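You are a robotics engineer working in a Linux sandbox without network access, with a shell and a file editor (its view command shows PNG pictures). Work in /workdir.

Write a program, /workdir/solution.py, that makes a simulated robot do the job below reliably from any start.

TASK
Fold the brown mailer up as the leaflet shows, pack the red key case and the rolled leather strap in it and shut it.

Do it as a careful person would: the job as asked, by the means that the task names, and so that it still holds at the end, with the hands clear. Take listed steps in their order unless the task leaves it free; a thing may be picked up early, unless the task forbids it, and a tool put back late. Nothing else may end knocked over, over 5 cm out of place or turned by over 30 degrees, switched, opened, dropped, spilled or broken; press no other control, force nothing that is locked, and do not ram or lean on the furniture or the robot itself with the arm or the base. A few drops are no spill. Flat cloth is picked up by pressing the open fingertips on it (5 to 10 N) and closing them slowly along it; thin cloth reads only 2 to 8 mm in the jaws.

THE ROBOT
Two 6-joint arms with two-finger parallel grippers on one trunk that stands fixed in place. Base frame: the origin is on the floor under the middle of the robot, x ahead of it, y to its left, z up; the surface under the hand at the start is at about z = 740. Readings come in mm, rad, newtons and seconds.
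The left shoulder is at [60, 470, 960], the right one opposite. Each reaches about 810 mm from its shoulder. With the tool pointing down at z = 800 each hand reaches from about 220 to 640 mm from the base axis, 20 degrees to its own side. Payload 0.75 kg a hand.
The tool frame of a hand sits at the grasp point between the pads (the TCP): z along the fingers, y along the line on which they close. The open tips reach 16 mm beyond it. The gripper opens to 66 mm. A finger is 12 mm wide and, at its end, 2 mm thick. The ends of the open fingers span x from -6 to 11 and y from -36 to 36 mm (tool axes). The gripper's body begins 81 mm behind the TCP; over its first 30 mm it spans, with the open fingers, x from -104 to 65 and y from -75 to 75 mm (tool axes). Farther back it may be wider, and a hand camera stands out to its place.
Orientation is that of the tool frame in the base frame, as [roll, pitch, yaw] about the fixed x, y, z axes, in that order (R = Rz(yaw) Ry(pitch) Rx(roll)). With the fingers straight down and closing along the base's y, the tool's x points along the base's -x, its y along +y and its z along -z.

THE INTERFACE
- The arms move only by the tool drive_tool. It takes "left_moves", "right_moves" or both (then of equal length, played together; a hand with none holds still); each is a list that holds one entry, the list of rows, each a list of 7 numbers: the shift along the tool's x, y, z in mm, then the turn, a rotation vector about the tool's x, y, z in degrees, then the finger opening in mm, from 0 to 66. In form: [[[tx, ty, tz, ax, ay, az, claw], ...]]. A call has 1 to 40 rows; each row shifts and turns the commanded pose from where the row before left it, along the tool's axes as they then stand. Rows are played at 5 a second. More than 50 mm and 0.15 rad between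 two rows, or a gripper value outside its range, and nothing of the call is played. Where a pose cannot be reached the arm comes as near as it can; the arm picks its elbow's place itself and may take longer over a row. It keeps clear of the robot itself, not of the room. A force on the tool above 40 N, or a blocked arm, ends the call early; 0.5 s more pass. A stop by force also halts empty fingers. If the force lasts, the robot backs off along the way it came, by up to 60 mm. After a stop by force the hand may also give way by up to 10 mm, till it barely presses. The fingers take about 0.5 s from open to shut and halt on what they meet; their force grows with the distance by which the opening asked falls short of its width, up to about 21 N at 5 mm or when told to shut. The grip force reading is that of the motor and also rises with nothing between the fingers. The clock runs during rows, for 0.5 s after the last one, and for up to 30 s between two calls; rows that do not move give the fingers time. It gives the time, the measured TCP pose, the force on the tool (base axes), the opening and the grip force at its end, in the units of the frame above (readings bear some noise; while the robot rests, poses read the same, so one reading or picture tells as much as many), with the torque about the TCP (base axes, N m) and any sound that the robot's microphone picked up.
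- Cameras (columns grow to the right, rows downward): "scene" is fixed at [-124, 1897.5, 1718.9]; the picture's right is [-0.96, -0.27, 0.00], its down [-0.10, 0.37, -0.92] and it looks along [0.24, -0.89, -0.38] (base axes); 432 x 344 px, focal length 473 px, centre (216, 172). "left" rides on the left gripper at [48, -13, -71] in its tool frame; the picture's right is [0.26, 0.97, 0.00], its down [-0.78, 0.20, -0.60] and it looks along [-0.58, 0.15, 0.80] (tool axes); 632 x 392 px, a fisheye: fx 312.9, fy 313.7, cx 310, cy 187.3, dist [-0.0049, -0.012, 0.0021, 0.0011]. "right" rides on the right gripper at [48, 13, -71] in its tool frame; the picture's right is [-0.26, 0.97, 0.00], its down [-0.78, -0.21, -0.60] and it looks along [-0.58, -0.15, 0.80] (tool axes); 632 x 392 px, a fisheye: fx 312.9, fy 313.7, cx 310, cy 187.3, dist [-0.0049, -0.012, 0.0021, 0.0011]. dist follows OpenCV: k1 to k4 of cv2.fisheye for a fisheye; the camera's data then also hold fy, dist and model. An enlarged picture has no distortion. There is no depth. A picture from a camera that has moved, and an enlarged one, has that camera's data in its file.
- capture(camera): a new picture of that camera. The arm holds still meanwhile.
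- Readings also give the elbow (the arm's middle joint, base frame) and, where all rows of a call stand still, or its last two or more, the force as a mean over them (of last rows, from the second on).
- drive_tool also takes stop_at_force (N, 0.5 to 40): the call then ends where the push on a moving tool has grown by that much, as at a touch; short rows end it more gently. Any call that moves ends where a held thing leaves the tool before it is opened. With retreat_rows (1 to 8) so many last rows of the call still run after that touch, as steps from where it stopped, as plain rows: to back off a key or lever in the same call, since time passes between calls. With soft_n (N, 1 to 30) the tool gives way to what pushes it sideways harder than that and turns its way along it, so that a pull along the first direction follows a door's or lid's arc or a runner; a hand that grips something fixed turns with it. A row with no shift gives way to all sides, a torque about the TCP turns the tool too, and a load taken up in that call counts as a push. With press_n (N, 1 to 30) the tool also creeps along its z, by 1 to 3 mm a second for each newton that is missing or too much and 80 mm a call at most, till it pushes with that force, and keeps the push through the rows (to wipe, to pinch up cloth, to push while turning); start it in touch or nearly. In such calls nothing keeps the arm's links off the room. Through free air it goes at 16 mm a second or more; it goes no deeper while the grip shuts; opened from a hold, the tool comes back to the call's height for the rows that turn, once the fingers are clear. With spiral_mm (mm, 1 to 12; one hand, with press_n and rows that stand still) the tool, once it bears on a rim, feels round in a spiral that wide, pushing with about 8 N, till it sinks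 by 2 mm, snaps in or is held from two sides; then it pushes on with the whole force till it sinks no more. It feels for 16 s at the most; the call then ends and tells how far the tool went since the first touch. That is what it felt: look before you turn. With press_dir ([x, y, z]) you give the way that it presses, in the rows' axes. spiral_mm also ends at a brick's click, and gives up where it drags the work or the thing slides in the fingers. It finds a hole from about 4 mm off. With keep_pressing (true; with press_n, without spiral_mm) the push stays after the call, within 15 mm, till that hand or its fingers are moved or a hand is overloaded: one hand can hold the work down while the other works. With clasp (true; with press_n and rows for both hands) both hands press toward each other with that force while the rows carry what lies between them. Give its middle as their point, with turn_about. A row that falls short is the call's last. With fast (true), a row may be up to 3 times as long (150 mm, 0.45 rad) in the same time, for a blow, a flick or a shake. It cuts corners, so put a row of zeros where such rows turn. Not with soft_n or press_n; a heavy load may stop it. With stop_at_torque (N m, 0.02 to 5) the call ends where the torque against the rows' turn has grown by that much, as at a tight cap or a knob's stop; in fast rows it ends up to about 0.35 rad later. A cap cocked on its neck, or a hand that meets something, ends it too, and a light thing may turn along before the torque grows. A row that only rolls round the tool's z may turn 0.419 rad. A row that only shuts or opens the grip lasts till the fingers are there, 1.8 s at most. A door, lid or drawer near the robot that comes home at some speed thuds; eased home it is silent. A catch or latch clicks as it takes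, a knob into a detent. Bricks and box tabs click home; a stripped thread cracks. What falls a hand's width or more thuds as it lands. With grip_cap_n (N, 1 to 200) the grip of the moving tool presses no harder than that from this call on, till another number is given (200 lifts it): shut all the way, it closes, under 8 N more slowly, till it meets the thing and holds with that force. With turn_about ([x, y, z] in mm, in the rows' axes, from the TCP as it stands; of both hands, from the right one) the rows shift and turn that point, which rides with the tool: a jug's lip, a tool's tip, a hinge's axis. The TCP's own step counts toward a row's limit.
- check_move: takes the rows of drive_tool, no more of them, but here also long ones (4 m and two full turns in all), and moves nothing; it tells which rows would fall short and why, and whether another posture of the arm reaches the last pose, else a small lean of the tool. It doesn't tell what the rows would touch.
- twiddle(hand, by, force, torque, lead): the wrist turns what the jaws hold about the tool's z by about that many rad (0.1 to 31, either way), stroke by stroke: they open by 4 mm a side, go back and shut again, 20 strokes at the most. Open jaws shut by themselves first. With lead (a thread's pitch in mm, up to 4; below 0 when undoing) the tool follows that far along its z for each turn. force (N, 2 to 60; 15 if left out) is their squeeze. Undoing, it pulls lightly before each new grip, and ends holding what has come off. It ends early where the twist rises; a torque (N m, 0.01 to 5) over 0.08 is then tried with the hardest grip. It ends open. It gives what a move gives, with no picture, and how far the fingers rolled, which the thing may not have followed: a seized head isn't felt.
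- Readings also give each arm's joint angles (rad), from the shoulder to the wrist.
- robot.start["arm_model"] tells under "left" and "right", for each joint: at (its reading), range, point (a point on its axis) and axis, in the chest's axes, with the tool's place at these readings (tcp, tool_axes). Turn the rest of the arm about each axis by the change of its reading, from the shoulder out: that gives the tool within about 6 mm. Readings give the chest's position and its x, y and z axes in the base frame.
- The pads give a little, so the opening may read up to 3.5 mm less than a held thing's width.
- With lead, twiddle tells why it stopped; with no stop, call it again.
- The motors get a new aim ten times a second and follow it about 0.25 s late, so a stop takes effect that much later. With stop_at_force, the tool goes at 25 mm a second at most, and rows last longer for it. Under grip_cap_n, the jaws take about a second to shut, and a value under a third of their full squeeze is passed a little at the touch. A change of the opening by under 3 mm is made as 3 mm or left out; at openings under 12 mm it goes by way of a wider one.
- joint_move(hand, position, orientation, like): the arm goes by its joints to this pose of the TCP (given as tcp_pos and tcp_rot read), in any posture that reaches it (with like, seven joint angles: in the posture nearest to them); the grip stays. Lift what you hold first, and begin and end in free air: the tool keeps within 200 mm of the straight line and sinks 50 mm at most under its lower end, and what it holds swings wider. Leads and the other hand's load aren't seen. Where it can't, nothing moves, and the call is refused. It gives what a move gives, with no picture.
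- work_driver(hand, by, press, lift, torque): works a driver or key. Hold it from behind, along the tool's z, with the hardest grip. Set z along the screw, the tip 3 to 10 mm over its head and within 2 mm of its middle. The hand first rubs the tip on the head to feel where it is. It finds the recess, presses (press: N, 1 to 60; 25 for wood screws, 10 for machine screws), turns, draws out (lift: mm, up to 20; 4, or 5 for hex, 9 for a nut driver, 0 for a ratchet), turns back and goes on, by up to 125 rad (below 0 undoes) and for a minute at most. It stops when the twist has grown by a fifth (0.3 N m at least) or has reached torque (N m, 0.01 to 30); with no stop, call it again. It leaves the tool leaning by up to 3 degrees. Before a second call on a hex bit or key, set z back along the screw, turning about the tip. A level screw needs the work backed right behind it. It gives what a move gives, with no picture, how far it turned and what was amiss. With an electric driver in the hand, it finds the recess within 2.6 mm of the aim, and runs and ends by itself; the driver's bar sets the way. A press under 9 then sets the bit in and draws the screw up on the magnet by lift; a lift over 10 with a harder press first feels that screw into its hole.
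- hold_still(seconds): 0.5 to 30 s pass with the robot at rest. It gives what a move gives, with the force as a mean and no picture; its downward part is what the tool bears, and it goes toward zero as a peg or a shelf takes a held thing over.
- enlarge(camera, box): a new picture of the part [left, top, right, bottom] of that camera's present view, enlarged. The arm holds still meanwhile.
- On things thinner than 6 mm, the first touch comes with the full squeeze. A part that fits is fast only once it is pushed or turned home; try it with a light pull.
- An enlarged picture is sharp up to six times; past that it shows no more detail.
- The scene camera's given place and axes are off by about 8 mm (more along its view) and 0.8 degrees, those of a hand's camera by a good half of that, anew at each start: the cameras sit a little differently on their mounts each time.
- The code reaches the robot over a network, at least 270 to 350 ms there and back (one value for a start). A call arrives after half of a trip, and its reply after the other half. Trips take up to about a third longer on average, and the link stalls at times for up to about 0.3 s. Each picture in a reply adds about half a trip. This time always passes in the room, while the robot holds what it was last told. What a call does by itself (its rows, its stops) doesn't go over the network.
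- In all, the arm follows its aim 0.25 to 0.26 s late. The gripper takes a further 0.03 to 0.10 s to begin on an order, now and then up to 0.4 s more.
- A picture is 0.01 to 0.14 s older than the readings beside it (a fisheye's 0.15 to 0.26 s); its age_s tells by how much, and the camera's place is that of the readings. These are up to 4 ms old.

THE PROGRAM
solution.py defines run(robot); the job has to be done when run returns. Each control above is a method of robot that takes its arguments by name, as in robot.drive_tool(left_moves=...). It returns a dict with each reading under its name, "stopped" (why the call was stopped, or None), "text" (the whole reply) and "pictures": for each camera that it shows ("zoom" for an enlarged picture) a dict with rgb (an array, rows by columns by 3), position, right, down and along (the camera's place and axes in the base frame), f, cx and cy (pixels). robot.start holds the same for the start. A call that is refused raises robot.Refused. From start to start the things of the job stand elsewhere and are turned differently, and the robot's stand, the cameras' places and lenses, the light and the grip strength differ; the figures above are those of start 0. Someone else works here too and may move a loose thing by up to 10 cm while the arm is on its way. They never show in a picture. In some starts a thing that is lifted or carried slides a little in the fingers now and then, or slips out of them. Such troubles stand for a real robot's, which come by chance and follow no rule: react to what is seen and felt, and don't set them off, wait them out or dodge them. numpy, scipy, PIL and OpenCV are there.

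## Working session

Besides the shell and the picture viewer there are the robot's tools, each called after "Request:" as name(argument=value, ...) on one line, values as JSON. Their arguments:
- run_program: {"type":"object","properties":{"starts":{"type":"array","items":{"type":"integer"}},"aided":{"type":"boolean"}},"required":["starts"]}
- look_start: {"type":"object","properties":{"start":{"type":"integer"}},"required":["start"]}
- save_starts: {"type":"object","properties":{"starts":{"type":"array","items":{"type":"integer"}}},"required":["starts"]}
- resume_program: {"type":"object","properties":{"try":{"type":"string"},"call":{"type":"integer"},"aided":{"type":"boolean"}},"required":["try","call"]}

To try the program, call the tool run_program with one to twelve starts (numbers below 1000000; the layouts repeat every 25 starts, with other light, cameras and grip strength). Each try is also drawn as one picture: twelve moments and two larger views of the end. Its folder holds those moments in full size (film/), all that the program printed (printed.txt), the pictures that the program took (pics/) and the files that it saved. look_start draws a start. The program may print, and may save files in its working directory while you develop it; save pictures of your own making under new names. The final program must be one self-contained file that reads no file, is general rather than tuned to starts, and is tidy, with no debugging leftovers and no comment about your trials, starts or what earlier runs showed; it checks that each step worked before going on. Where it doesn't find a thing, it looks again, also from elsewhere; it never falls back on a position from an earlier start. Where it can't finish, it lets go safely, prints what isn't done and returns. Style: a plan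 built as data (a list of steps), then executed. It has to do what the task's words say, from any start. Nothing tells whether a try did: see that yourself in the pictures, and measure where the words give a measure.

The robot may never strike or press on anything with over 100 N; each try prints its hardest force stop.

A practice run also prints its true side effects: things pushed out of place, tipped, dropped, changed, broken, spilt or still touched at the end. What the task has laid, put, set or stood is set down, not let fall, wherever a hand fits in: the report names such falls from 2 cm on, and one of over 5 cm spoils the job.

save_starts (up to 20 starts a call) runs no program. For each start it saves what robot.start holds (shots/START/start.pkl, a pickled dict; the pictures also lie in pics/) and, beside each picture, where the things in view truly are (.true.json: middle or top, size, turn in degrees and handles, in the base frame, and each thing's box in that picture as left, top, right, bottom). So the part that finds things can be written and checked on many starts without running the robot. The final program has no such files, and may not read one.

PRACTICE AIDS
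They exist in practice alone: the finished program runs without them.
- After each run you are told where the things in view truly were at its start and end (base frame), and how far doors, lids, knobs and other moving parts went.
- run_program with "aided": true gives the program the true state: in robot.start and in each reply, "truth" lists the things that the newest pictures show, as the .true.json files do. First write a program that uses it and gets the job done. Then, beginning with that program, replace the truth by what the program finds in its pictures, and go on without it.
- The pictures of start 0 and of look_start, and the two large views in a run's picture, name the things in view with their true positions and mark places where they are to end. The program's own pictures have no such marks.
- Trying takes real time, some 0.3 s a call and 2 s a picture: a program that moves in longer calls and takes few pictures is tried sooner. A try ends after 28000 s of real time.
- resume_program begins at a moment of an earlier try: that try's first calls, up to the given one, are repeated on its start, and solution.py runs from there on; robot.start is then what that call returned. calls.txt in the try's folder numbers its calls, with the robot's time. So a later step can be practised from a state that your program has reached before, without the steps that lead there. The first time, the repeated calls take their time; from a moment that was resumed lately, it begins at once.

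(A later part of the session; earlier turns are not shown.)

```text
truly, at the start (base frame, mm): brown mailer middle [330.0, -109.0, 741.0], turned -59.0 degrees; red key case middle [357.0, -441.0, 748.0], turned 80.0 degrees; brown mailer inside top [333.0, -107.0, 743.0], turned -59.0 degrees; rolled leather strap middle [370.0, 283.0, 751.0], turned -90.0 degrees; brown mailer left back ear middle [347.0, 28.0, 741.0], turned to 0.0 degrees (shut 90.0, open 0.0); brown mailer left lid wing middle [425.0, 64.0, 741.0], turned to 0.0 degrees (shut 90.0, open 0.0); brown mailer left outer wall middle [269.0, -5.0, 741.0], turned to -0.0 degrees (shut 90.0, open 0.0); brown mailer left wall top middle [251.0, 25.0, 741.0], turned to 0.0 degrees (shut 90.0, open 0.0); brown mailer back wall middle [404.0, -65.0, 741.0], turned to -0.0 degrees (shut 90.0, open 0.0); brown mailer left inner wall middle [234.0, 54.0, 741.0], turned to 0.0 degrees (shut 90.0, open 0.0); brown mailer lid middle [476.0, -22.0, 741.0], turned to -0.0 degrees (shut 90.0, open 0.0); brown mailer left front ear middle [202.0, -58.0, 741.0], turned to -0.0 degrees (shut 90.0, open 0.0); brown mailer tuck flap middle [545.0, 18.0, 741.0], turned to -0.0 degrees (shut 90.0, open 0.0); brown mailer front wall middle [257.0, -152.0, 741.0], turned to 0.0 degrees (shut 90.0, open 0.0); brown mailer right back ear middle [458.0, -160.0, 741.0], turned to 0.0 degrees (shut 90.0, open 0.0); brown mailer right lid wing middle [527.0, -109.0, 741.0], turned to 0.0 degrees (shut 90.0, open 0.0)
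truly, at the end (base frame, mm): brown mailer right wall top middle [376.0, -102.0, 804.0], turned to 93.3 degrees (shut 90.0, open 0.0); brown mailer left wall top middle [377.0, 69.0, 804.0], turned to 92.3 degrees (shut 90.0, open 0.0); brown mailer right outer wall middle [376.0, -105.0, 773.0], turned to 89.6 degrees (shut 90.0, open 0.0); brown mailer right lid wing middle [377.0, -91.0, 779.0], turned to 94.9 degrees (shut 90.0, open 0.0); brown mailer right inner wall middle [376.0, -98.0, 773.0], turned to 86.0 degrees (shut 90.0, open 0.0); brown mailer left outer wall middle [377.0, 72.0, 773.0], turned to 89.6 degrees (shut 90.0, open 0.0); brown mailer left lid wing middle [378.0, 59.0, 779.0], turned to 93.4 degrees (shut 90.0, open 0.0); brown mailer left inner wall middle [377.0, 65.0, 773.0], turned to 87.0 degrees (shut 90.0, open 0.0); brown mailer lid middle [376.0, -16.0, 802.0], turned to 91.4 degrees (shut 90.0, open 0.0); brown mailer front wall middle [322.0, -16.0, 773.0], turned to 89.3 degrees (shut 90.0, open 0.0)
truly, parts that move: brown mailer left back ear turns from 90 (shut) to 0 (open) degrees: 0 at the start, -37.1 to 172 on the way, 89.5 at the end; brown mailer left lid wing turns from 90 (shut) to 0 (open) degrees: 0 at the start, -9.9 to 172 on the way, 93.4 at the end; brown mailer left outer wall turns from 90 (shut) to 0 (open) degrees: -0 at the start, -0 to 90.5 on the way, 89.6 at the end; brown mailer left wall top turns from 90 (shut) to 0 (open) degrees: 0 at the start, 0 to 94.2 on the way, 92.3 at the end; brown mailer back wall turns from 90 (shut) to 0 (open) degrees: -0 at the start, -0 to 150 on the way, 91.1 at the end; brown mailer left inner wall turns from 90 (shut) to 0 (open) degrees: 0 at the start, 0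 to 112.1 on the way, 87 at the end; brown mailer lid turns from 90 (shut) to 0 (open) degrees: -0 at the start, -0.7 to 91.4 on the way, 91.4 at the end; brown mailer left front ear turns from 90 (shut) to 0 (open) degrees: -0 at the start, -37.2 to 172 on the way, 89.5 at the end
The mailer is folded, packed and shut.

start 39504: the program ran to its end; ended at 993 s after 446 calls; force stops 0; side effects: none; picture: runs/083_start39504/film.png
truly, at the start (base frame, mm): brown mailer middle [367.0, -119.0, 741.0], turned -107.0 degrees; red key case middle [349.0, -371.0, 748.0], turned -9.0 degrees; brown mailer inside top [370.0, -120.0, 743.0], turned -107.0 degrees; rolled leather strap middle [370.0, 283.0, 751.0], turned -90.0 degrees; brown mailer right back ear middle [416.0, -247.0, 741.0], turned to 0.0 degrees (shut 90.0, open 0.0); brown mailer right wall top middle [322.0, -267.0, 741.0], turned to 0.0 degrees (shut 90.0, open 0.0); brown mailer right outer wall middle [332.0, -234.0, 741.0], turned to -0.0 degrees (shut 90.0, open 0.0); brown mailer right inner wall middle [312.0, -300.0, 741.0], turned to 0.0 degrees (shut 90.0, open 0.0); brown mailer right lid wing middle [500.0, -263.0, 741.0], turned to 0.0 degrees (shut 90.0, open 0.0); brown mailer back wall middle [449.0, -143.0, 741.0], turned to -0.0 degrees (shut 90.0, open 0.0); brown mailer right front ear middle [255.0, -199.0, 741.0], turned to -0.0 degrees (shut 90.0, open 0.0); brown mailer lid middle [529.0, -167.0, 741.0], turned to -0.0 degrees (shut 90.0, open 0.0); brown mailer front wall middle [285.0, -94.0, 741.0], turned to 0.0 degrees (shut 90.0, open 0.0); brown mailer left front ear middle [317.0, 10.0, 741.0], turned to -0.0 degrees (shut 90.0, open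 0.0); brown mailer tuck flap middle [606.0, -190.0, 741.0], turned to -0.0 degrees (shut 90.0, open 0.0); brown mailer left wall top middle [411.0, 30.0, 741.0], turned to 0.0 degrees (shut 90.0, open 0.0)
truly, at the end (base frame, mm): brown mailer right wall top middle [392.0, -110.0, 804.0], turned to 93.2 degrees (shut 90.0, open 0.0); brown mailer left wall top middle [391.0, 60.0, 804.0], turned to 92.3 degrees (shut 90.0, open 0.0); brown mailer right outer wall middle [392.0, -114.0, 773.0], turned to 89.6 degrees (shut 90.0, open 0.0); brown mailer left outer wall middle [391.0, 64.0, 773.0], turned to 89.6 degrees (shut 90.0, open 0.0); brown mailer right lid wing middle [393.0, -101.0, 779.0], turned to 92.7 degrees (shut 90.0, open 0.0); brown mailer right inner wall middle [392.0, -106.0, 773.0], turned to 86.1 degrees (shut 90.0, open 0.0); brown mailer left lid wing middle [392.0, 51.0, 779.0], turned to 91.4 degrees (shut 90.0, open 0.0); brown mailer left inner wall middle [391.0, 56.0, 773.0], turned to 87.1 degrees (shut 90.0, open 0.0); brown mailer lid middle [392.0, -25.0, 803.0], turned to 91.0 degrees (shut 90.0, open 0.0); brown mailer front wall middle [337.0, -25.0, 773.0], turned to 89.3 degrees (shut 90.0, open 0.0)
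truly, parts that move: brown mailer right back ear turns from 90 (shut) to 0 (open) degrees: 0 at the start, -37.1 to 172 on the way, 89.5 at the end; brown mailer right wall top turns from 90 (shut) to 0 (open) degrees: 0 at the start, 0 to 99.2 on the way, 93.2 at the end; brown mailer right outer wall turns from 90 (shut) to 0 (open) degrees: -0 at the start, -0 to 90.5 on the way, 89.6 at the end; brown mailer right inner wall turns from 90 (shut) to 0 (open) degrees: 0 at the start, 0 to 107.3 on the way, 86.1 at the end; brown mailer right lid wing turns from 90 (shut) to 0 (open) degrees: 0 at the start, 0 to 172 on the way, 92.7 at the end; brown mailer back wall turns from 90 (shut) to 0 (open) degrees: -0 at the start, -0 to 149.6 on the way, 91.1 at the end; brown mailer right front ear turns from 90 (shut) to 0 (open) degrees: -0 at the start, -37.1 to 172 on the way, 89.5 at the end; brown mailer lid turns from 90 (shut) to 0 (open) degrees: -0 at the start, -1.8 to 91.5 on the way, 91 at the end
The mailer is folded, packed and shut.

start 140630: the program ran to its end; ended at 990 s after 444 calls; force stops 0; side effects: none; picture: runs/083_start140630/film.png
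truly, at the start (base frame, mm): brown mailer middle [310.0, -104.0, 741.0], turned -97.0 degrees; red key case middle [397.0, -346.0, 748.0], turned 103.0 degrees; brown mailer inside top [314.0, -105.0, 743.0], turned -97.0 degrees; rolled leather strap middle [370.0, 283.0, 751.0], turned -90.0 degrees; brown mailer right back ear middle [380.0, -223.0, 741.0], turned to 0.0 degrees (shut 90.0, open 0.0); brown mailer right inner wall middle [286.0, -292.0, 741.0], turned to 0.0 degrees (shut 90.0, open 0.0); brown mailer right lid wing middle [466.0, -225.0, 741.0], turned to 0.0 degrees (shut 90.0, open 0.0); brown mailer right wall top middle [291.0, -258.0, 741.0], turned to 0.0 degrees (shut 90.0, open 0.0); brown mailer right outer wall middle [295.0, -223.0, 741.0], turned to -0.0 degrees (shut 90.0, open 0.0); brown mailer back wall middle [395.0, -115.0, 741.0], turned to -0.0 degrees (shut 90.0, open 0.0); brown mailer lid middle [479.0, -126.0, 741.0], turned to -0.0 degrees (shut 90.0, open 0.0); brown mailer left wall top middle [330.0, 50.0, 741.0], turned to 0.0 degrees (shut 90.0, open 0.0); brown mailer left front ear middle [241.0, 15.0, 741.0], turned to -0.0 degrees (shut 90.0, open 0.0); brown mailer left outer wall middle [326.0, 15.0, 741.0], turned to -0.0 degrees (shut 90.0, open 0.0); brown mailer left inner wall middle [335.0, 84.0, 741.0], turned to 0.0 degrees (shut 90.0, open 0.0); brown mailer right front ear middle [213.0, -201.0, 741.0], turned to -0.0 degrees (shut 90.0, open 0.0)
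truly, at the end (base frame, mm): brown mailer right wall top middle [381.0, -96.0, 804.0], turned to 93.3 degrees (shut 90.0, open 0.0); brown mailer left wall top middle [376.0, 75.0, 804.0], turned to 92.2 degrees (shut 90.0, open 0.0); brown mailer right outer wall middle [381.0, -99.0, 773.0], turned to 89.6 degrees (shut 90.0, open 0.0); brown mailer left outer wall middle [375.0, 78.0, 773.0], turned to 89.6 degrees (shut 90.0, open 0.0); brown mailer right lid wing middle [382.0, -86.0, 779.0], turned to 93.4 degrees (shut 90.0, open 0.0); brown mailer right inner wall middle [381.0, -92.0, 773.0], turned to 86.0 degrees (shut 90.0, open 0.0); brown mailer left lid wing middle [377.0, 66.0, 779.0], turned to 92.6 degrees (shut 90.0, open 0.0); brown mailer left inner wall middle [376.0, 71.0, 773.0], turned to 87.1 degrees (shut 90.0, open 0.0); brown mailer front wall middle [324.0, -12.0, 773.0], turned to 89.2 degrees (shut 90.0, open 0.0); brown mailer lid middle [379.0, -10.0, 802.0], turned to 91.3 degrees (shut 90.0, open 0.0); brown mailer back wall middle [432.0, -9.0, 773.0], turned to 91.2 degrees (shut 90.0, open 0.0)
truly, parts that move: brown mailer right back ear turns from 90 (shut) to 0 (open) degrees: 0 at the start, -37.6 to 172 on the way, 89.5 at the end; brown mailer right inner wall turns from 90 (shut) to 0 (open) degrees: 0 at the start, 0 to 107.7 on the way, 86 at the end; brown mailer right lid wing turns from 90 (shut) to 0 (open) degrees: 0 at the start, 0 to 172 on the way, 93.4 at the end; brown mailer right wall top turns from 90 (shut) to 0 (open) degrees: 0 at the start, 0 to 99.3 on the way, 93.3 at the end; brown mailer right outer wall turns from 90 (shut) to 0 (open) degrees: -0 at the start, -0.1 to 90.5 on the way, 89.6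 at the end; brown mailer back wall turns from 90 (shut) to 0 (open) degrees: -0 at the start, -0.1 to 149.9 on the way, 91.2 at the end; brown mailer lid turns from 90 (shut) to 0 (open) degrees: -0 at the start, -1.6 to 91.3 on the way, 91.3 at the end; brown mailer left wall top turns from 90 (shut) to 0 (open) degrees: 0 at the start, 0 to 94.2 on the way, 92.2 at the end
The mailer is folded, packed and shut.

start 251756: the program ran to its end; ended at 1017 s after 444 calls; force stops 0; side effects: none; picture: runs/083_start251756/film.png
truly, at the start (base frame, mm): brown mailer middle [361.0, -91.0, 741.0], turned -105.0 degrees; red key case middle [373.0, -435.0, 748.0], turned 72.0 degrees; brown mailer inside top [365.0, -92.0, 743.0], turned -105.0 degrees; rolled leather strap middle [370.0, 283.0, 751.0], turned -90.0 degrees; brown mailer right outer wall middle [330.0, -207.0, 741.0], turned to -0.0 degrees (shut 90.0, open 0.0); brown mailer right wall top middle [320.0, -240.0, 741.0], turned to 0.0 degrees (shut 90.0, open 0.0); brown mailer right back ear middle [414.0, -218.0, 741.0], turned to 0.0 degrees (shut 90.0, open 0.0); brown mailer right inner wall middle [312.0, -274.0, 741.0], turned to 0.0 degrees (shut 90.0, open 0.0); brown mailer right front ear middle [251.0, -174.0, 741.0], turned to -0.0 degrees (shut 90.0, open 0.0); brown mailer back wall middle [443.0, -113.0, 741.0], turned to -0.0 degrees (shut 90.0, open 0.0); brown mailer left front ear middle [308.0, 36.0, 741.0], turned to -0.0 degrees (shut 90.0, open 0.0); brown mailer right lid wing middle [498.0, -232.0, 741.0], turned to 0.0 degrees (shut 90.0, open 0.0); brown mailer front wall middle [279.0, -69.0, 741.0], turned to 0.0 degrees (shut 90.0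, open 0.0); brown mailer left outer wall middle [392.0, 25.0, 741.0], turned to -0.0 degrees (shut 90.0, open 0.0); brown mailer left wall top middle [401.0, 59.0, 741.0], turned to 0.0 degrees (shut 90.0, open 0.0); brown mailer lid middle [524.0, -135.0, 741.0], turned to -0.0 degrees (shut 90.0, open 0.0)
truly, at the end (base frame, mm): brown mailer right wall top middle [381.0, -98.0, 804.0], turned to 92.8 degrees (shut 90.0, open 0.0); brown mailer left wall top middle [377.0, 73.0, 804.0], turned to 92.2 degrees (shut 90.0, open 0.0); brown mailer right outer wall middle [381.0, -101.0, 773.0], turned to 89.6 degrees (shut 90.0, open 0.0); brown mailer left outer wall middle [377.0, 76.0, 773.0], turned to 89.6 degrees (shut 90.0, open 0.0); brown mailer right lid wing middle [382.0, -88.0, 779.0], turned to 92.3 degrees (shut 90.0, open 0.0); brown mailer right inner wall middle [381.0, -94.0, 773.0], turned to 86.6 degrees (shut 90.0, open 0.0); brown mailer left lid wing middle [378.0, 64.0, 779.0], turned to 92.4 degrees (shut 90.0, open 0.0); brown mailer left inner wall middle [377.0, 69.0, 773.0], turned to 87.1 degrees (shut 90.0, open 0.0); brown mailer lid middle [379.0, -12.0, 802.0], turned to 91.4 degrees (shut 90.0, open 0.0); brown mailer front wall middle [325.0, -14.0, 773.0], turned to 89.2 degrees (shut 90.0, open 0.0)
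truly, parts that move: brown mailer right outer wall turns from 90 (shut) to 0 (open) degrees: -0 at the start, -0 to 90.5 on the way, 89.6 at the end; brown mailer right wall top turns from 90 (shut) to 0 (open) degrees: 0 at the start, 0 to 99.3 on the way, 92.8 at the end; brown mailer right back ear turns from 90 (shut) to 0 (open) degrees: 0 at the start, -36.8 to 172 on the way, 89.5 at the end; brown mailer right inner wall turns from 90 (shut) to 0 (open) degrees: 0 at the start, 0 to 109.8 on the way, 86.6 at the end; brown mailer right front ear turns from 90 (shut) to 0 (open) degrees: -0 at the start, -36.9 to 172 on the way, 89.5 at the end; brown mailer back wall turns from 90 (shut) to 0 (open) degrees: -0 at the start, -0 to 150 on the way, 91.2 at the end; brown mailer left front ear turns from 90 (shut) to 0 (open) degrees: -0 at the start, -36.2 to 172 on the way, 89.5 at the end; brown mailer right lid wing turns from 90 (shut) to 0 (open) degrees: 0 at the start, 0 to 172 on the way, 92.3 at the end
The mailer is folded, packed and shut.

start 362882: the program ran to its end; ended at 1044 s after 456 calls; force stops 0; side effects: none; picture: runs/083_start362882/film.png
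truly, at the start (base frame, mm): brown mailer middle [345.0, -129.0, 741.0], turned -123.0 degrees; red key case middle [355.0, -436.0, 748.0], turned 169.0 degrees; brown mailer inside top [348.0, -131.0, 743.0], turned -123.0 degrees; rolled leather strap middle [370.0, 283.0, 751.0], turned -90.0 degrees; brown mailer left front ear middle [335.0, 8.0, 741.0], turned to -0.0 degrees (shut 90.0, open 0.0); brown mailer right lid wing middle [432.0, -306.0, 741.0], turned to 0.0 degrees (shut 90.0, open 0.0); brown mailer left outer wall middle [411.0, -29.0, 741.0], turned to -0.0 degrees (shut 90.0, open 0.0); brown mailer left wall top middle [430.0, 0.0, 741.0], turned to 0.0 degrees (shut 90.0, open 0.0); brown mailer left inner wall middle [449.0, 29.0, 741.0], turned to 0.0 degrees (shut 90.0, open 0.0); brown mailer front wall middle [274.0, -82.0, 741.0], turned to 0.0 degrees (shut 90.0, open 0.0); brown mailer tuck flap middle [554.0, -266.0, 741.0], turned to -0.0 degrees (shut 90.0, open 0.0); brown mailer lid middle [487.0, -222.0, 741.0], turned to -0.0 degrees (shut 90.0, open 0.0); brown mailer right back ear middle [356.0, -266.0, 741.0], turned to 0.0 degrees (shut 90.0, open 0.0); brown mailer left back ear middle [475.0, -85.0, 741.0], turned to 0.0 degrees (shut 90.0, open 0.0); brown mailer back wall middle [417.0, -176.0, 741.0], turned to -0.0 degrees (shut 90.0, open 0.0); brown mailer right front ear middle [215.0, -174.0, 741.0], turned to -0.0 degrees (shut 90.0, open 0.0)
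truly, at the end (base frame, mm): brown mailer right wall top middle [373.0, -100.0, 804.0], turned to 93.3 degrees (shut 90.0, open 0.0); brown mailer left wall top middle [371.0, 71.0, 804.0], turned to 92.3 degrees (shut 90.0, open 0.0); brown mailer right outer wall middle [373.0, -103.0, 773.0], turned to 89.6 degrees (shut 90.0, open 0.0); brown mailer left outer wall middle [370.0, 74.0, 773.0], turned to 89.6 degrees (shut 90.0, open 0.0); brown mailer right lid wing middle [374.0, -90.0, 779.0], turned to 92.5 degrees (shut 90.0, open 0.0); brown mailer right inner wall middle [373.0, -96.0, 773.0], turned to 86.0 degrees (shut 90.0, open 0.0); brown mailer left lid wing middle [372.0, 61.0, 779.0], turned to 92.6 degrees (shut 90.0, open 0.0); brown mailer left inner wall middle [371.0, 67.0, 773.0], turned to 87.0 degrees (shut 90.0, open 0.0); brown mailer front wall middle [317.0, -15.0, 773.0], turned to 89.3 degrees (shut 90.0, open 0.0); brown mailer lid middle [372.0, -14.0, 802.0], turned to 91.2 degrees (shut 90.0, open 0.0)
truly, parts that move: brown mailer left front ear turns from 90 (shut) to 0 (open) degrees: -0 at the start, -37.7 to 172 on the way, 89.5 at the end; brown mailer right lid wing turns from 90 (shut) to 0 (open) degrees: 0 at the start, 0 to 172 on the way, 92.5 at the end; brown mailer left outer wall turns from 90 (shut) to 0 (open) degrees: -0 at the start, -0 to 90.5 on the way, 89.6 at the end; brown mailer left wall top turns from 90 (shut) to 0 (open) degrees: 0 at the start, 0 to 94.2 on the way, 92.3 at the end; brown mailer left inner wall turns from 90 (shut) to 0 (open) degrees: 0 at the start, 0 to 112.8 on the way, 87 at the end; brown mailer front wall turns from 90 (shut) to 0 (open) degrees: 0 at the start, -0.2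 to 150.2 on the way, 89.3 at the end; brown mailer tuck flap turns from 90 (shut) to 0 (open) degrees: -0 at the start, -0.4 to 129.2 on the way, 88.4 at the end; brown mailer lid turns from 90 (shut) to 0 (open) degrees: -0 at the start, -1.6 to 91.5 on the way, 91.2 at the end
lift the left back ear: not done yet
The mailer is folded, packed and shut.

start 474008: the program ran to its end; ended at 1037 s after 437 calls; force stops 0; side effects: none; picture: runs/083_start474008/film.png
truly, at the start (base frame, mm): brown mailer middle [350.0, -108.0, 741.0], turned -115.0 degrees; red key case middle [378.0, -420.0, 748.0], turned -112.0 degrees; brown mailer inside top [354.0, -110.0, 743.0], turned -115.0 degrees; rolled leather strap middle [370.0, 283.0, 751.0], turned -90.0 degrees; brown mailer left front ear middle [319.0, 26.0, 741.0], turned to -0.0 degrees (shut 90.0, open 0.0); brown mailer right back ear middle [381.0, -242.0, 741.0], turned to 0.0 degrees (shut 90.0, open 0.0); brown mailer right inner wall middle [271.0, -280.0, 741.0], turned to 0.0 degrees (shut 90.0, open 0.0); brown mailer right wall top middle [285.0, -249.0, 741.0], turned to 0.0 degrees (shut 90.0, open 0.0); brown mailer front wall middle [273.0, -73.0, 741.0], turned to 0.0 degrees (shut 90.0, open 0.0); brown mailer right outer wall middle [300.0, -217.0, 741.0], turned to -0.0 degrees (shut 90.0, open 0.0); brown mailer right lid wing middle [462.0, -271.0, 741.0], turned to 0.0 degrees (shut 90.0, open 0.0); brown mailer left outer wall middle [400.0, 0.0, 741.0], turned to -0.0 degrees (shut 90.0, open 0.0); brown mailer left wall top middle [415.0, 32.0, 741.0], turned to 0.0 degrees (shut 90.0, open 0.0); brown mailer left inner wall middle [429.0, 63.0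, 741.0], turned to 0.0 degrees (shut 90.0, open 0.0); brown mailer back wall middle [428.0, -144.0, 741.0], turned to -0.0 degrees (shut 90.0, open 0.0); brown mailer right front ear middle [228.0, -172.0, 741.0], turned to -0.0 degrees (shut 90.0, open 0.0)
truly, at the end (base frame, mm): brown mailer right wall top middle [378.0, -98.0, 804.0], turned to 93.3 degrees (shut 90.0, open 0.0); brown mailer left wall top middle [377.0, 72.0, 804.0], turned to 92.2 degrees (shut 90.0, open 0.0); brown mailer right outer wall middle [378.0, -102.0, 773.0], turned to 89.6 degrees (shut 90.0, open 0.0); brown mailer right lid wing middle [379.0, -89.0, 779.0], turned to 93.8 degrees (shut 90.0, open 0.0); brown mailer right inner wall middle [378.0, -95.0, 773.0], turned to 86.0 degrees (shut 90.0, open 0.0); brown mailer left outer wall middle [377.0, 75.0, 773.0], turned to 89.6 degrees (shut 90.0, open 0.0); brown mailer left lid wing middle [378.0, 63.0, 779.0], turned to 92.7 degrees (shut 90.0, open 0.0); brown mailer left inner wall middle [377.0, 68.0, 773.0], turned to 87.1 degrees (shut 90.0, open 0.0); brown mailer front wall middle [323.0, -14.0, 773.0], turned to 89.3 degrees (shut 90.0, open 0.0); brown mailer lid middle [378.0, -13.0, 802.0], turned to 91.1 degrees (shut 90.0, open 0.0)
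truly, parts that move: brown mailer left front ear turns from 90 (shut) to 0 (open) degrees: -0 at the start, -37.1 to 172 on the way, 89.5 at the end; brown mailer right back ear turns from 90 (shut) to 0 (open) degrees: 0 at the start, -37.2 to 172 on the way, 89.5 at the end; brown mailer right inner wall turns from 90 (shut) to 0 (open) degrees: 0 at the start, 0 to 108.2 on the way, 86 at the end; brown mailer right wall top turns from 90 (shut) to 0 (open) degrees: 0 at the start, 0 to 99.2 on the way, 93.3 at the end; brown mailer front wall turns from 90 (shut) to 0 (open) degrees: 0 at the start, 0 to 149.8 on the way, 89.3 at the end; brown mailer right outer wall turns from 90 (shut) to 0 (open) degrees: -0 at the start, -0 to 90.5 on the way, 89.6 at the end; brown mailer right lid wing turns from 90 (shut) to 0 (open) degrees: 0 at the start, 0 to 172 on the way, 93.8 at the end; brown mailer left outer wall turns from 90 (shut) to 0 (open) degrees: -0 at the start, -0 to 90.5 on the way, 89.6 at the end
The mailer is folded, packed and shut.

start 585134: the program ran to its end; ended at 1007 s after 448 calls; force stops 0; side effects: none; picture: runs/083_start585134/film.png
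truly, at the start (base frame, mm): brown mailer middle [342.0, -122.0, 741.0], turned -81.0 degrees; red key case middle [401.0, -435.0, 748.0], turned 165.0 degrees; brown mailer inside top [346.0, -122.0, 743.0], turned -81.0 degrees; rolled leather strap middle [370.0, 283.0, 751.0], turned -90.0 degrees; brown mailer left wall top middle [317.0, 30.0, 741.0], turned to 0.0 degrees (shut 90.0, open 0.0); brown mailer left inner wall middle [311.0, 64.0, 741.0], turned to 0.0 degrees (shut 90.0, open 0.0); brown mailer left outer wall middle [322.0, -4.0, 741.0], turned to -0.0 degrees (shut 90.0, open 0.0); brown mailer left back ear middle [407.0, -2.0, 741.0], turned to 0.0 degrees (shut 90.0, open 0.0); brown mailer left front ear middle [241.0, -29.0, 741.0], turned to -0.0 degrees (shut 90.0, open 0.0); brown mailer left lid wing middle [493.0, 4.0, 741.0], turned to 0.0 degrees (shut 90.0, open 0.0); brown mailer back wall middle [426.0, -109.0, 741.0], turned to -0.0 degrees (shut 90.0, open 0.0); brown mailer right inner wall middle [372.0, -309.0, 741.0], turned to 0.0 degrees (shut 90.0, open 0.0); brown mailer right wall top middle [367.0, -275.0, 741.0], turned to 0.0 degrees (shut 90.0, open 0.0); brown mailer right outer wall middle [361.0, -241.0, 741.0], turned to -0.0 degrees (shut 90.0, open 0.0); brown mailer right front ear middle [276.0, -243.0, 741.0], turned to -0.0 degrees (shut 90.0, open 0.0); brown mailer front wall middle [258.0, -136.0, 741.0], turned to 0.0 degrees (shut 90.0, open 0.0)
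truly, at the end (base frame, mm): brown mailer right wall top middle [380.0, -100.0, 804.0], turned to 93.4 degrees (shut 90.0, open 0.0); brown mailer left wall top middle [378.0, 71.0, 804.0], turned to 92.4 degrees (shut 90.0, open 0.0); brown mailer right outer wall middle [380.0, -103.0, 773.0], turned to 89.6 degrees (shut 90.0, open 0.0); brown mailer left outer wall middle [378.0, 74.0, 773.0], turned to 89.6 degrees (shut 90.0, open 0.0); brown mailer right lid wing middle [381.0, -90.0, 779.0], turned to 92.8 degrees (shut 90.0, open 0.0); brown mailer right inner wall middle [380.0, -96.0, 773.0], turned to 86.0 degrees (shut 90.0, open 0.0); brown mailer left lid wing middle [379.0, 62.0, 779.0], turned to 92.6 degrees (shut 90.0, open 0.0); brown mailer left inner wall middle [378.0, 67.0, 773.0], turned to 86.9 degrees (shut 90.0, open 0.0); brown mailer front wall middle [324.0, -15.0, 773.0], turned to 89.3 degrees (shut 90.0, open 0.0); brown mailer lid middle [379.0, -14.0, 802.0], turned to 91.4 degrees (shut 90.0, open 0.0)
truly, parts that move: brown mailer left wall top turns from 90 (shut) to 0 (open) degrees: 0 at the start, 0 to 94.3 on the way, 92.4 at the end; brown mailer left inner wall turns from 90 (shut) to 0 (open) degrees: 0 at the start, 0 to 111.4 on the way, 86.9 at the end; brown mailer left outer wall turns from 90 (shut) to 0 (open) degrees: -0 at the start, -0 to 90.5 on the way, 89.6 at the end; brown mailer left back ear turns from 90 (shut) to 0 (open) degrees: 0 at the start, -37.1 to 172 on the way, 89.5 at the end; brown mailer left front ear turns from 90 (shut) to 0 (open) degrees: -0 at the start, -36.8 to 172 on the way, 89.5 at the end; brown mailer left lid wing turns from 90 (shut) to 0 (open) degrees: 0 at the start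, -12.8 to 172 on the way, 92.6 at the end; brown mailer back wall turns from 90 (shut) to 0 (open) degrees: -0 at the start, -0 to 149.7 on the way, 91.1 at the end; brown mailer right inner wall turns from 90 (shut) to 0 (open) degrees: 0 at the start, 0 to 109.7 on the way, 86 at the end
pack the leather strap: the leather strap is not where it was
pack the leather strap: not done yet
The mailer is folded, packed and shut.

start 696260: the program ran to its end; ended at 984 s after 440 calls; force stops 0; side effects: none; picture: runs/083_start696260/film.png
truly, at the start (base frame, mm): brown mailer middle [361.0, -119.0, 741.0], turned -89.0 degrees; red key case middle [360.0, -434.0, 748.0], turned -155.0 degrees; brown mailer inside top [365.0, -119.0, 743.0], turned -89.0 degrees; rolled leather strap middle [370.0, 283.0, 751.0], turned -90.0 degrees; brown mailer left wall top middle [360.0, 35.0, 741.0], turned to 0.0 degrees (shut 90.0, open 0.0); brown mailer left outer wall middle [360.0, 1.0, 741.0], turned to -0.0 degrees (shut 90.0, open 0.0); brown mailer left inner wall middle [359.0, 70.0, 741.0], turned to 0.0 degrees (shut 90.0, open 0.0); brown mailer left front ear middle [276.0, -12.0, 741.0], turned to -0.0 degrees (shut 90.0, open 0.0); brown mailer left back ear middle [444.0, -10.0, 741.0], turned to 0.0 degrees (shut 90.0, open 0.0); brown mailer front wall middle [276.0, -120.0, 741.0], turned to 0.0 degrees (shut 90.0, open 0.0); brown mailer back wall middle [447.0, -119.0, 741.0], turned to -0.0 degrees (shut 90.0, open 0.0); brown mailer left lid wing middle [530.0, -17.0, 741.0], turned to 0.0 degrees (shut 90.0, open 0.0); brown mailer right inner wall middle [363.0, -308.0, 741.0], turned to 0.0 degrees (shut 90.0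, open 0.0); brown mailer right wall top middle [363.0, -274.0, 741.0], turned to 0.0 degrees (shut 90.0, open 0.0); brown mailer right back ear middle [447.0, -227.0, 741.0], turned to 0.0 degrees (shut 90.0, open 0.0); brown mailer right outer wall middle [363.0, -239.0, 741.0], turned to -0.0 degrees (shut 90.0, open 0.0)
truly, at the end (base frame, mm): brown mailer right wall top middle [380.0, -106.0, 804.0], turned to 93.2 degrees (shut 90.0, open 0.0); brown mailer left wall top middle [379.0, 64.0, 804.0], turned to 92.0 degrees (shut 90.0, open 0.0); brown mailer right outer wall middle [380.0, -109.0, 773.0], turned to 89.6 degrees (shut 90.0, open 0.0); brown mailer left outer wall middle [379.0, 68.0, 773.0], turned to 89.6 degrees (shut 90.0, open 0.0); brown mailer right lid wing middle [381.0, -96.0, 779.0], turned to 93.2 degrees (shut 90.0, open 0.0); brown mailer right inner wall middle [380.0, -102.0, 773.0], turned to 86.1 degrees (shut 90.0, open 0.0); brown mailer left lid wing middle [381.0, 55.0, 779.0], turned to 93.4 degrees (shut 90.0, open 0.0); brown mailer left inner wall middle [379.0, 61.0, 773.0], turned to 87.4 degrees (shut 90.0, open 0.0); brown mailer front wall middle [325.0, -21.0, 773.0], turned to 89.3 degrees (shut 90.0, open 0.0); brown mailer lid middle [380.0, -21.0, 802.0], turned to 91.4 degrees (shut 90.0, open 0.0)
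truly, parts that move: brown mailer left wall top turns from 90 (shut) to 0 (open) degrees: 0 at the start, 0 to 94.1 on the way, 92 at the end; brown mailer left outer wall turns from 90 (shut) to 0 (open) degrees: -0 at the start, -0 to 90.5 on the way, 89.6 at the end; brown mailer left inner wall turns from 90 (shut) to 0 (open) degrees: 0 at the start, 0 to 115.2 on the way, 87.4 at the end; brown mailer left front ear turns from 90 (shut) to 0 (open) degrees: -0 at the start, -36.9 to 172 on the way, 89.5 at the end; brown mailer left back ear turns from 90 (shut) to 0 (open) degrees: 0 at the start, -36.9 to 172 on the way, 89.5 at the end; brown mailer front wall turns from 90 (shut) to 0 (open) degrees: 0 at the start, 0 to 149.8 on the way, 89.3 at the end; brown mailer back wall turns from 90 (shut) to 0 (open) degrees: -0 at the start, -0 to 150.1 on the way, 91.1 at the end; brown mailer left lid wing turns from 90 (shut) to 0 (open) degrees: 0 at the start, -9.7 to 172 on the way, 93.4 at the end
The mailer is folded, packed and shut.

start 807386: the program ran to its end; ended at 1072 s after 466 calls; force stops 0; side effects: none; picture: runs/083_start807386/film.png
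truly, at the start (base frame, mm): brown mailer middle [332.0, -81.0, 741.0], turned -86.0 degrees; red key case middle [400.0, -377.0, 748.0], turned -122.0 degrees; brown mailer inside top [336.0, -81.0, 743.0], turned -86.0 degrees; rolled leather strap middle [370.0, 283.0, 751.0], turned -90.0 degrees; brown mailer left inner wall middle [320.0, 108.0, 741.0], turned to 0.0 degrees (shut 90.0, open 0.0); brown mailer left wall top middle [322.0, 74.0, 741.0], turned to 0.0 degrees (shut 90.0, open 0.0); brown mailer right inner wall middle [344.0, -270.0, 741.0], turned to 0.0 degrees (shut 90.0, open 0.0); brown mailer left outer wall middle [324.0, 39.0, 741.0], turned to -0.0 degrees (shut 90.0, open 0.0); brown mailer right wall top middle [341.0, -236.0, 741.0], turned to 0.0 degrees (shut 90.0, open 0.0); brown mailer right back ear middle [423.0, -184.0, 741.0], turned to 0.0 degrees (shut 90.0, open 0.0); brown mailer left back ear middle [409.0, 33.0, 741.0], turned to 0.0 degrees (shut 90.0, open 0.0); brown mailer right outer wall middle [339.0, -201.0, 741.0], turned to -0.0 degrees (shut 90.0, open 0.0); brown mailer left front ear middle [241.0, 22.0, 741.0], turned to -0.0 degrees (shut 90.0, open 0.0); brown mailer right lid wing middle [507.0, -170.0, 741.0], turned to 0.0 degrees (shut 90.0, open 0.0); brown mailer left lid wing middle [495.0, 30.0, 741.0], turned to 0.0 degrees (shut 90.0, open 0.0); brown mailer right front ear middle [255.0, -195.0, 741.0], turned to -0.0 degrees (shut 90.0, open 0.0)
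truly, at the end (base frame, mm): brown mailer right wall top middle [377.0, -97.0, 804.0], turned to 93.3 degrees (shut 90.0, open 0.0); brown mailer left wall top middle [381.0, 74.0, 804.0], turned to 92.3 degrees (shut 90.0, open 0.0); brown mailer right outer wall middle [377.0, -100.0, 773.0], turned to 89.6 degrees (shut 90.0, open 0.0); brown mailer right lid wing middle [379.0, -87.0, 779.0], turned to 93.1 degrees (shut 90.0, open 0.0); brown mailer right inner wall middle [378.0, -93.0, 773.0], turned to 86.1 degrees (shut 90.0, open 0.0); brown mailer left outer wall middle [381.0, 77.0, 773.0], turned to 89.6 degrees (shut 90.0, open 0.0); brown mailer left lid wing middle [382.0, 64.0, 779.0], turned to 93.2 degrees (shut 90.0, open 0.0); brown mailer left inner wall middle [381.0, 70.0, 773.0], turned to 87.0 degrees (shut 90.0, open 0.0); brown mailer lid middle [380.0, -12.0, 802.0], turned to 91.4 degrees (shut 90.0, open 0.0); brown mailer front wall middle [325.0, -10.0, 773.0], turned to 89.3 degrees (shut 90.0, open 0.0)
truly, parts that move: brown mailer left inner wall turns from 90 (shut) to 0 (open) degrees: 0 at the start, 0 to 112.6 on the way, 87 at the end; brown mailer left wall top turns from 90 (shut) to 0 (open) degrees: 0 at the start, 0 to 94.2 on the way, 92.3 at the end; brown mailer right inner wall turns from 90 (shut) to 0 (open) degrees: 0 at the start, 0 to 107.3 on the way, 86.1 at the end; brown mailer left outer wall turns from 90 (shut) to 0 (open) degrees: -0 at the start, -0 to 90.5 on the way, 89.6 at the end; brown mailer right wall top turns from 90 (shut) to 0 (open) degrees: 0 at the start, 0 to 99.2 on the way, 93.3 at the end; brown mailer right back ear turns from 90 (shut) to 0 (open) degrees: 0 at the start,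 -37.1 to 172 on the way, 89.5 at the end; brown mailer left back ear turns from 90 (shut) to 0 (open) degrees: 0 at the start, -37.4 to 172 on the way, 89.5 at the end; brown mailer right outer wall turns from 90 (shut) to 0 (open) degrees: -0 at the start, -0.1 to 90.5 on the way, 89.6 at the end
lift the right back ear: not done yet
The mailer is folded, packed and shut.
```

```bash
cd /workdir; python3 chk.py 083
```

```text
(no output)
```

View /tmp/chk.png

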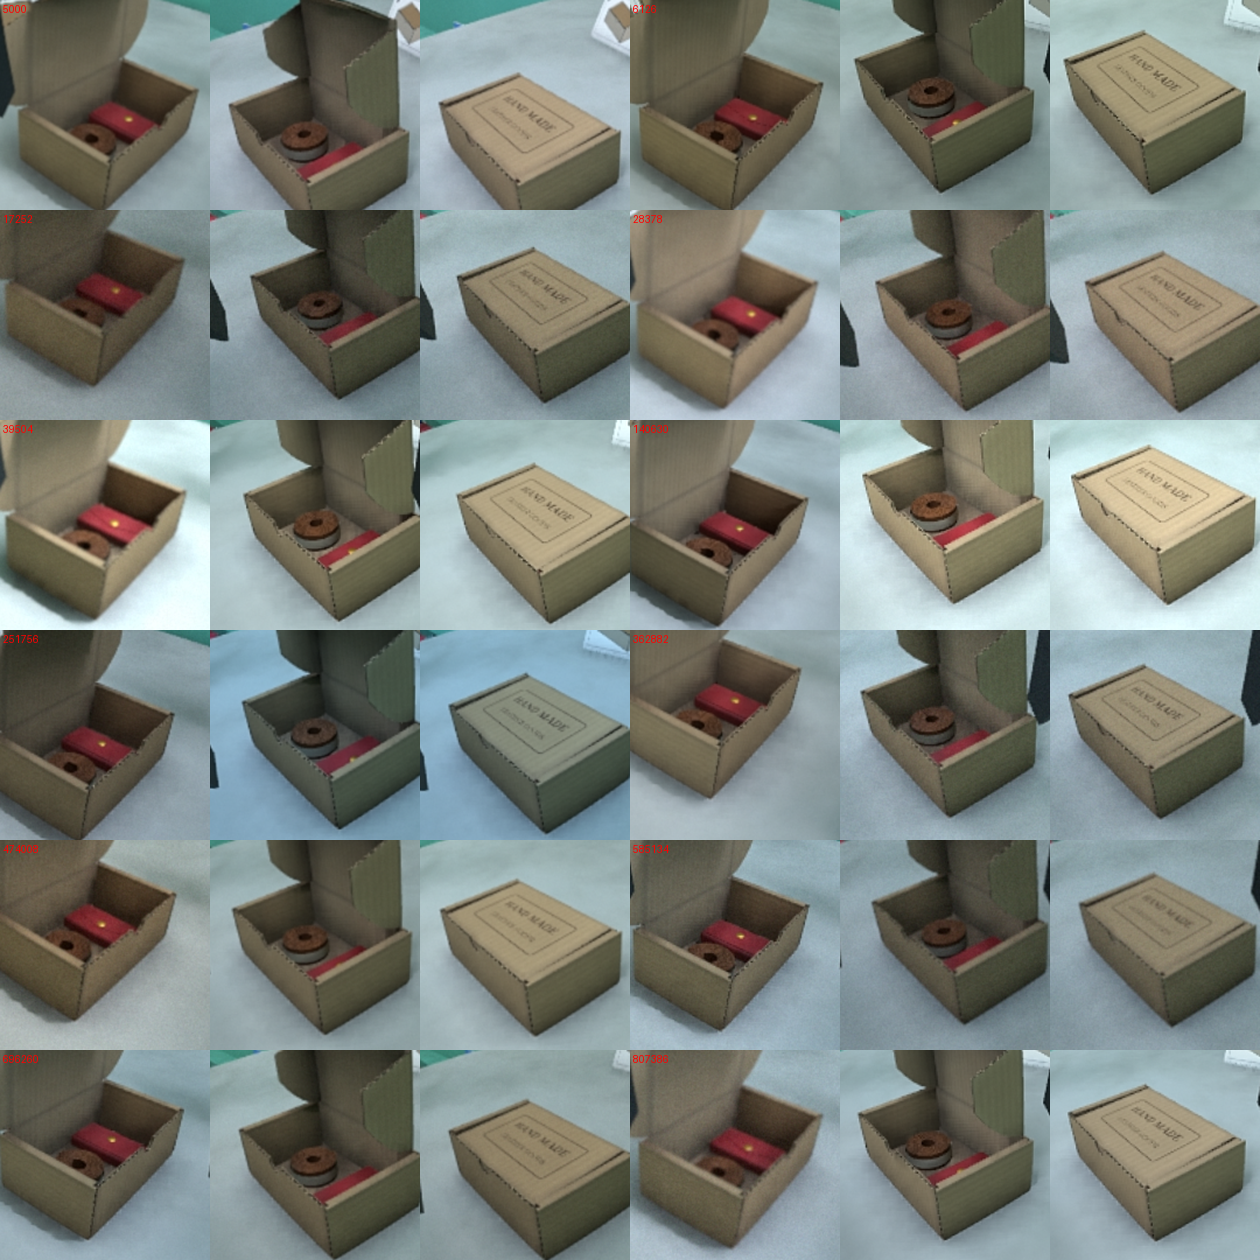

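Request:
run_program(starts=[7012,18138,29264,41390,152516,263642,374768,485894,597020,708146,819273,930399])

```text
start 7012: the program ran to its end; ended at 1041 s after 438 calls; force stops 0; side effects: none; picture: runs/084_start7012/film.png
truly, at the start (base frame, mm): brown mailer middle [353.0, -110.0, 741.0], turned -100.0 degrees; red key case middle [354.0, -414.0, 748.0], turned 54.0 degrees; brown mailer inside top [357.0, -111.0, 743.0], turned -100.0 degrees; rolled leather strap middle [370.0, 283.0, 751.0], turned -90.0 degrees; brown mailer left wall top middle [379.0, 42.0, 741.0], turned to 0.0 degrees (shut 90.0, open 0.0); brown mailer left inner wall middle [385.0, 76.0, 741.0], turned to 0.0 degrees (shut 90.0, open 0.0); brown mailer left outer wall middle [373.0, 8.0, 741.0], turned to -0.0 degrees (shut 90.0, open 0.0); brown mailer left front ear middle [289.0, 11.0, 741.0], turned to -0.0 degrees (shut 90.0, open 0.0); brown mailer left back ear middle [454.0, -17.0, 741.0], turned to 0.0 degrees (shut 90.0, open 0.0); brown mailer front wall middle [269.0, -96.0, 741.0], turned to 0.0 degrees (shut 90.0, open 0.0); brown mailer back wall middle [437.0, -125.0, 741.0], turned to -0.0 degrees (shut 90.0, open 0.0); brown mailer left lid wing middle [537.0, -41.0, 741.0], turned to 0.0 degrees (shut 90.0, open 0.0); brown mailer right inner wall middle [320.0, -297.0, 741.0], turned to 0.0 degrees (shut 90.0, open 0.0); brown mailer right wall top middle [326.0, -263.0, 741.0], turned to 0.0 degrees (shut 90.0, open 0.0); brown mailer right back ear middle [417.0, -232.0, 741.0], turned to 0.0 degrees (shut 90.0, open 0.0); brown mailer right outer wall middle [332.0, -228.0, 741.0], turned to -0.0 degrees (shut 90.0,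 open 0.0)
truly, at the end (base frame, mm): brown mailer left wall top middle [384.0, 79.0, 804.0], turned to 92.0 degrees (shut 90.0, open 0.0); brown mailer right wall top middle [382.0, -91.0, 804.0], turned to 93.2 degrees (shut 90.0, open 0.0); brown mailer left outer wall middle [384.0, 82.0, 773.0], turned to 89.6 degrees (shut 90.0, open 0.0); brown mailer right outer wall middle [382.0, -95.0, 773.0], turned to 89.6 degrees (shut 90.0, open 0.0); brown mailer left lid wing middle [385.0, 69.0, 779.0], turned to 93.5 degrees (shut 90.0, open 0.0); brown mailer left inner wall middle [384.0, 75.0, 773.0], turned to 87.3 degrees (shut 90.0, open 0.0); brown mailer right lid wing middle [384.0, -82.0, 779.0], turned to 92.6 degrees (shut 90.0, open 0.0); brown mailer right inner wall middle [383.0, -87.0, 773.0], turned to 86.1 degrees (shut 90.0, open 0.0); brown mailer front wall middle [329.0, -6.0, 773.0], turned to 89.3 degrees (shut 90.0, open 0.0); brown mailer lid middle [384.0, -6.0, 802.0], turned to 91.5 degrees (shut 90.0, open 0.0)
truly, parts that move: brown mailer left wall top turns from 90 (shut) to 0 (open) degrees: 0 at the start, 0 to 94.2 on the way, 92 at the end; brown mailer left inner wall turns from 90 (shut) to 0 (open) degrees: 0 at the start, 0 to 110.8 on the way, 87.3 at the end; brown mailer left outer wall turns from 90 (shut) to 0 (open) degrees: -0 at the start, -0 to 90.5 on the way, 89.6 at the end; brown mailer left front ear turns from 90 (shut) to 0 (open) degrees: -0 at the start, -37.2 to 172 on the way, 89.5 at the end; brown mailer left back ear turns from 90 (shut) to 0 (open) degrees: 0 at the start, -37 to 172 on the way, 89.5 at the end; brown mailer front wall turns from 90 (shut) to 0 (open) degrees: 0 at the start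, 0 to 149.7 on the way, 89.3 at the end; brown mailer back wall turns from 90 (shut) to 0 (open) degrees: -0 at the start, -0 to 149.4 on the way, 91.1 at the end; brown mailer left lid wing turns from 90 (shut) to 0 (open) degrees: 0 at the start, -14.7 to 172 on the way, 93.5 at the end
The mailer is folded, packed and shut.

start 18138: the program ran to its end; ended at 1005 s after 453 calls; force stops 0; side effects: none; picture: runs/084_start18138/film.png
truly, at the start (base frame, mm): brown mailer middle [320.0, -93.0, 741.0], turned -85.0 degrees; red key case middle [383.0, -434.0, 748.0], turned 19.0 degrees; brown mailer inside top [324.0, -93.0, 743.0], turned -85.0 degrees; rolled leather strap middle [370.0, 283.0, 751.0], turned -90.0 degrees; brown mailer right inner wall middle [337.0, -281.0, 741.0], turned to 0.0 degrees (shut 90.0, open 0.0); brown mailer left wall top middle [305.0, 61.0, 741.0], turned to 0.0 degrees (shut 90.0, open 0.0); brown mailer left outer wall middle [308.0, 27.0, 741.0], turned to -0.0 degrees (shut 90.0, open 0.0); brown mailer left inner wall middle [302.0, 95.0, 741.0], turned to 0.0 degrees (shut 90.0, open 0.0); brown mailer right wall top middle [334.0, -247.0, 741.0], turned to 0.0 degrees (shut 90.0, open 0.0); brown mailer left front ear middle [226.0, 7.0, 741.0], turned to -0.0 degrees (shut 90.0, open 0.0); brown mailer right back ear middle [414.0, -193.0, 741.0], turned to 0.0 degrees (shut 90.0, open 0.0); brown mailer left back ear middle [393.0, 23.0, 741.0], turned to 0.0 degrees (shut 90.0, open 0.0); brown mailer right outer wall middle [331.0, -212.0, 741.0], turned to -0.0 degrees (shut 90.0, open 0.0); brown mailer right lid wing middle [498.0, -177.0, 741.0], turned to 0.0 degrees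 (shut 90.0, open 0.0); brown mailer front wall middle [235.0, -101.0, 741.0], turned to 0.0 degrees (shut 90.0, open 0.0); brown mailer back wall middle [405.0, -85.0, 741.0], turned to -0.0 degrees (shut 90.0, open 0.0)
truly, at the end (base frame, mm): brown mailer right wall top middle [378.0, -97.0, 804.0], turned to 93.2 degrees (shut 90.0, open 0.0); brown mailer left wall top middle [384.0, 73.0, 804.0], turned to 92.3 degrees (shut 90.0, open 0.0); brown mailer right outer wall middle [377.0, -100.0, 773.0], turned to 89.6 degrees (shut 90.0, open 0.0); brown mailer right lid wing middle [379.0, -88.0, 779.0], turned to 92.5 degrees (shut 90.0, open 0.0); brown mailer right inner wall middle [378.0, -93.0, 773.0], turned to 86.1 degrees (shut 90.0, open 0.0); brown mailer left outer wall middle [384.0, 77.0, 773.0], turned to 89.6 degrees (shut 90.0, open 0.0); brown mailer left lid wing middle [384.0, 64.0, 779.0], turned to 92.4 degrees (shut 90.0, open 0.0); brown mailer left inner wall middle [383.0, 70.0, 773.0], turned to 87.0 degrees (shut 90.0, open 0.0); brown mailer lid middle [381.0, -12.0, 802.0], turned to 91.4 degrees (shut 90.0, open 0.0); brown mailer front wall middle [326.0, -10.0, 773.0], turned to 89.3 degrees (shut 90.0, open 0.0)
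truly, parts that move: brown mailer right inner wall turns from 90 (shut) to 0 (open) degrees: 0 at the start, 0 to 110.5 on the way, 86.1 at the end; brown mailer left wall top turns from 90 (shut) to 0 (open) degrees: 0 at the start, 0 to 94.2 on the way, 92.3 at the end; brown mailer left outer wall turns from 90 (shut) to 0 (open) degrees: -0 at the start, -0 to 90.5 on the way, 89.6 at the end; brown mailer left inner wall turns from 90 (shut) to 0 (open) degrees: 0 at the start, 0 to 112.6 on the way, 87 at the end; brown mailer right wall top turns from 90 (shut) to 0 (open) degrees: 0 at the start, 0 to 99.3 on the way, 93.2 at the end; brown mailer left front ear turns from 90 (shut) to 0 (open) degrees: -0 at the start, -37.4 to 172 on the way, 89.5 at the end; brown mailer right back ear turns from 90 (shut) to 0 (open) degrees: 0 at the start, -37.6 to 172 on the way, 89.5 at the end; brown mailer left back ear turns from 90 (shut) to 0 (open) degrees: 0 at the start, -37.5 to 172 on the way, 89.5 at the end
The mailer is folded, packed and shut.

start 29264: the program ran to its end; ended at 1020 s after 430 calls; force stops 0; side effects: none; picture: runs/084_start29264/film.png
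truly, at the start (base frame, mm): brown mailer middle [331.0, -92.0, 741.0], turned -82.0 degrees; red key case middle [398.0, -393.0, 748.0], turned 59.0 degrees; brown mailer inside top [335.0, -91.0, 743.0], turned -82.0 degrees; rolled leather strap middle [370.0, 283.0, 751.0], turned -90.0 degrees; brown mailer left outer wall middle [314.0, 27.0, 741.0], turned to -0.0 degrees (shut 90.0, open 0.0); brown mailer left wall top middle [309.0, 62.0, 741.0], turned to 0.0 degrees (shut 90.0, open 0.0); brown mailer right wall top middle [354.0, -245.0, 741.0], turned to 0.0 degrees (shut 90.0, open 0.0); brown mailer left front ear middle [232.0, 4.0, 741.0], turned to -0.0 degrees (shut 90.0, open 0.0); brown mailer right inner wall middle [359.0, -279.0, 741.0], turned to 0.0 degrees (shut 90.0, open 0.0); brown mailer right outer wall middle [349.0, -210.0, 741.0], turned to -0.0 degrees (shut 90.0, open 0.0); brown mailer left inner wall middle [304.0, 96.0, 741.0], turned to 0.0 degrees (shut 90.0, open 0.0); brown mailer right back ear middle [430.0, -187.0, 741.0], turned to 0.0 degrees (shut 90.0, open 0.0); brown mailer left back ear middle [399.0, 28.0, 741.0], turned to 0.0 degrees (shut 90.0, open 0.0); brown mailer front wall middle [247.0, -104.0, 741.0], turned to 0.0 degrees (shut 90.0, open 0.0); brown mailer right front ear middle [264.0, -211.0, 741.0], turned to -0.0 degrees (shut 90.0, open 0.0); brown mailer right lid wing middle [514.0, -166.0, 741.0], turned to 0.0 degrees (shut 90.0, open 0.0)
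truly, at the end (base frame, mm): brown mailer left wall top middle [373.0, 75.0, 804.0], turned to 92.4 degrees (shut 90.0, open 0.0); brown mailer right wall top middle [376.0, -95.0, 804.0], turned to 93.3 degrees (shut 90.0, open 0.0); brown mailer left outer wall middle [373.0, 79.0, 773.0], turned to 89.6 degrees (shut 90.0, open 0.0); brown mailer right outer wall middle [376.0, -98.0, 773.0], turned to 89.6 degrees (shut 90.0, open 0.0); brown mailer left lid wing middle [374.0, 66.0, 779.0], turned to 92.8 degrees (shut 90.0, open 0.0); brown mailer right lid wing middle [377.0, -87.0, 779.0], turned to 89.6 degrees (shut 90.0, open 0.0); brown mailer left inner wall middle [373.0, 72.0, 773.0], turned to 86.9 degrees (shut 90.0, open 0.0); brown mailer right inner wall middle [376.0, -91.0, 773.0], turned to 86.0 degrees (shut 90.0, open 0.0); brown mailer front wall middle [320.0, -11.0, 773.0], turned to 89.2 degrees (shut 90.0, open 0.0); brown mailer lid middle [375.0, -10.0, 802.0], turned to 91.3 degrees (shut 90.0, open 0.0)
truly, parts that move: brown mailer left outer wall turns from 90 (shut) to 0 (open) degrees: -0 at the start, -0 to 90.5 on the way, 89.6 at the end; brown mailer left wall top turns from 90 (shut) to 0 (open) degrees: 0 at the start, 0 to 94.2 on the way, 92.4 at the end; brown mailer right wall top turns from 90 (shut) to 0 (open) degrees: 0 at the start, 0 to 99.3 on the way, 93.3 at the end; brown mailer left front ear turns from 90 (shut) to 0 (open) degrees: -0 at the start, -37.2 to 172 on the way, 89.5 at the end; brown mailer right inner wall turns from 90 (shut) to 0 (open) degrees: 0 at the start, 0 to 109.2 on the way, 86 at the end; brown mailer right outer wall turns from 90 (shut) to 0 (open) degrees: -0 at the start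, -0 to 90.5 on the way, 89.6 at the end; brown mailer left inner wall turns from 90 (shut) to 0 (open) degrees: 0 at the start, 0 to 111.8 on the way, 86.9 at the end; brown mailer right back ear turns from 90 (shut) to 0 (open) degrees: 0 at the start, -36.9 to 172 on the way, 89.5 at the end
The mailer is folded, packed and shut.

start 41390: the program ran to its end; ended at 1123 s after 502 calls; force stops 0; side effects: none; picture: runs/084_start41390/film.png
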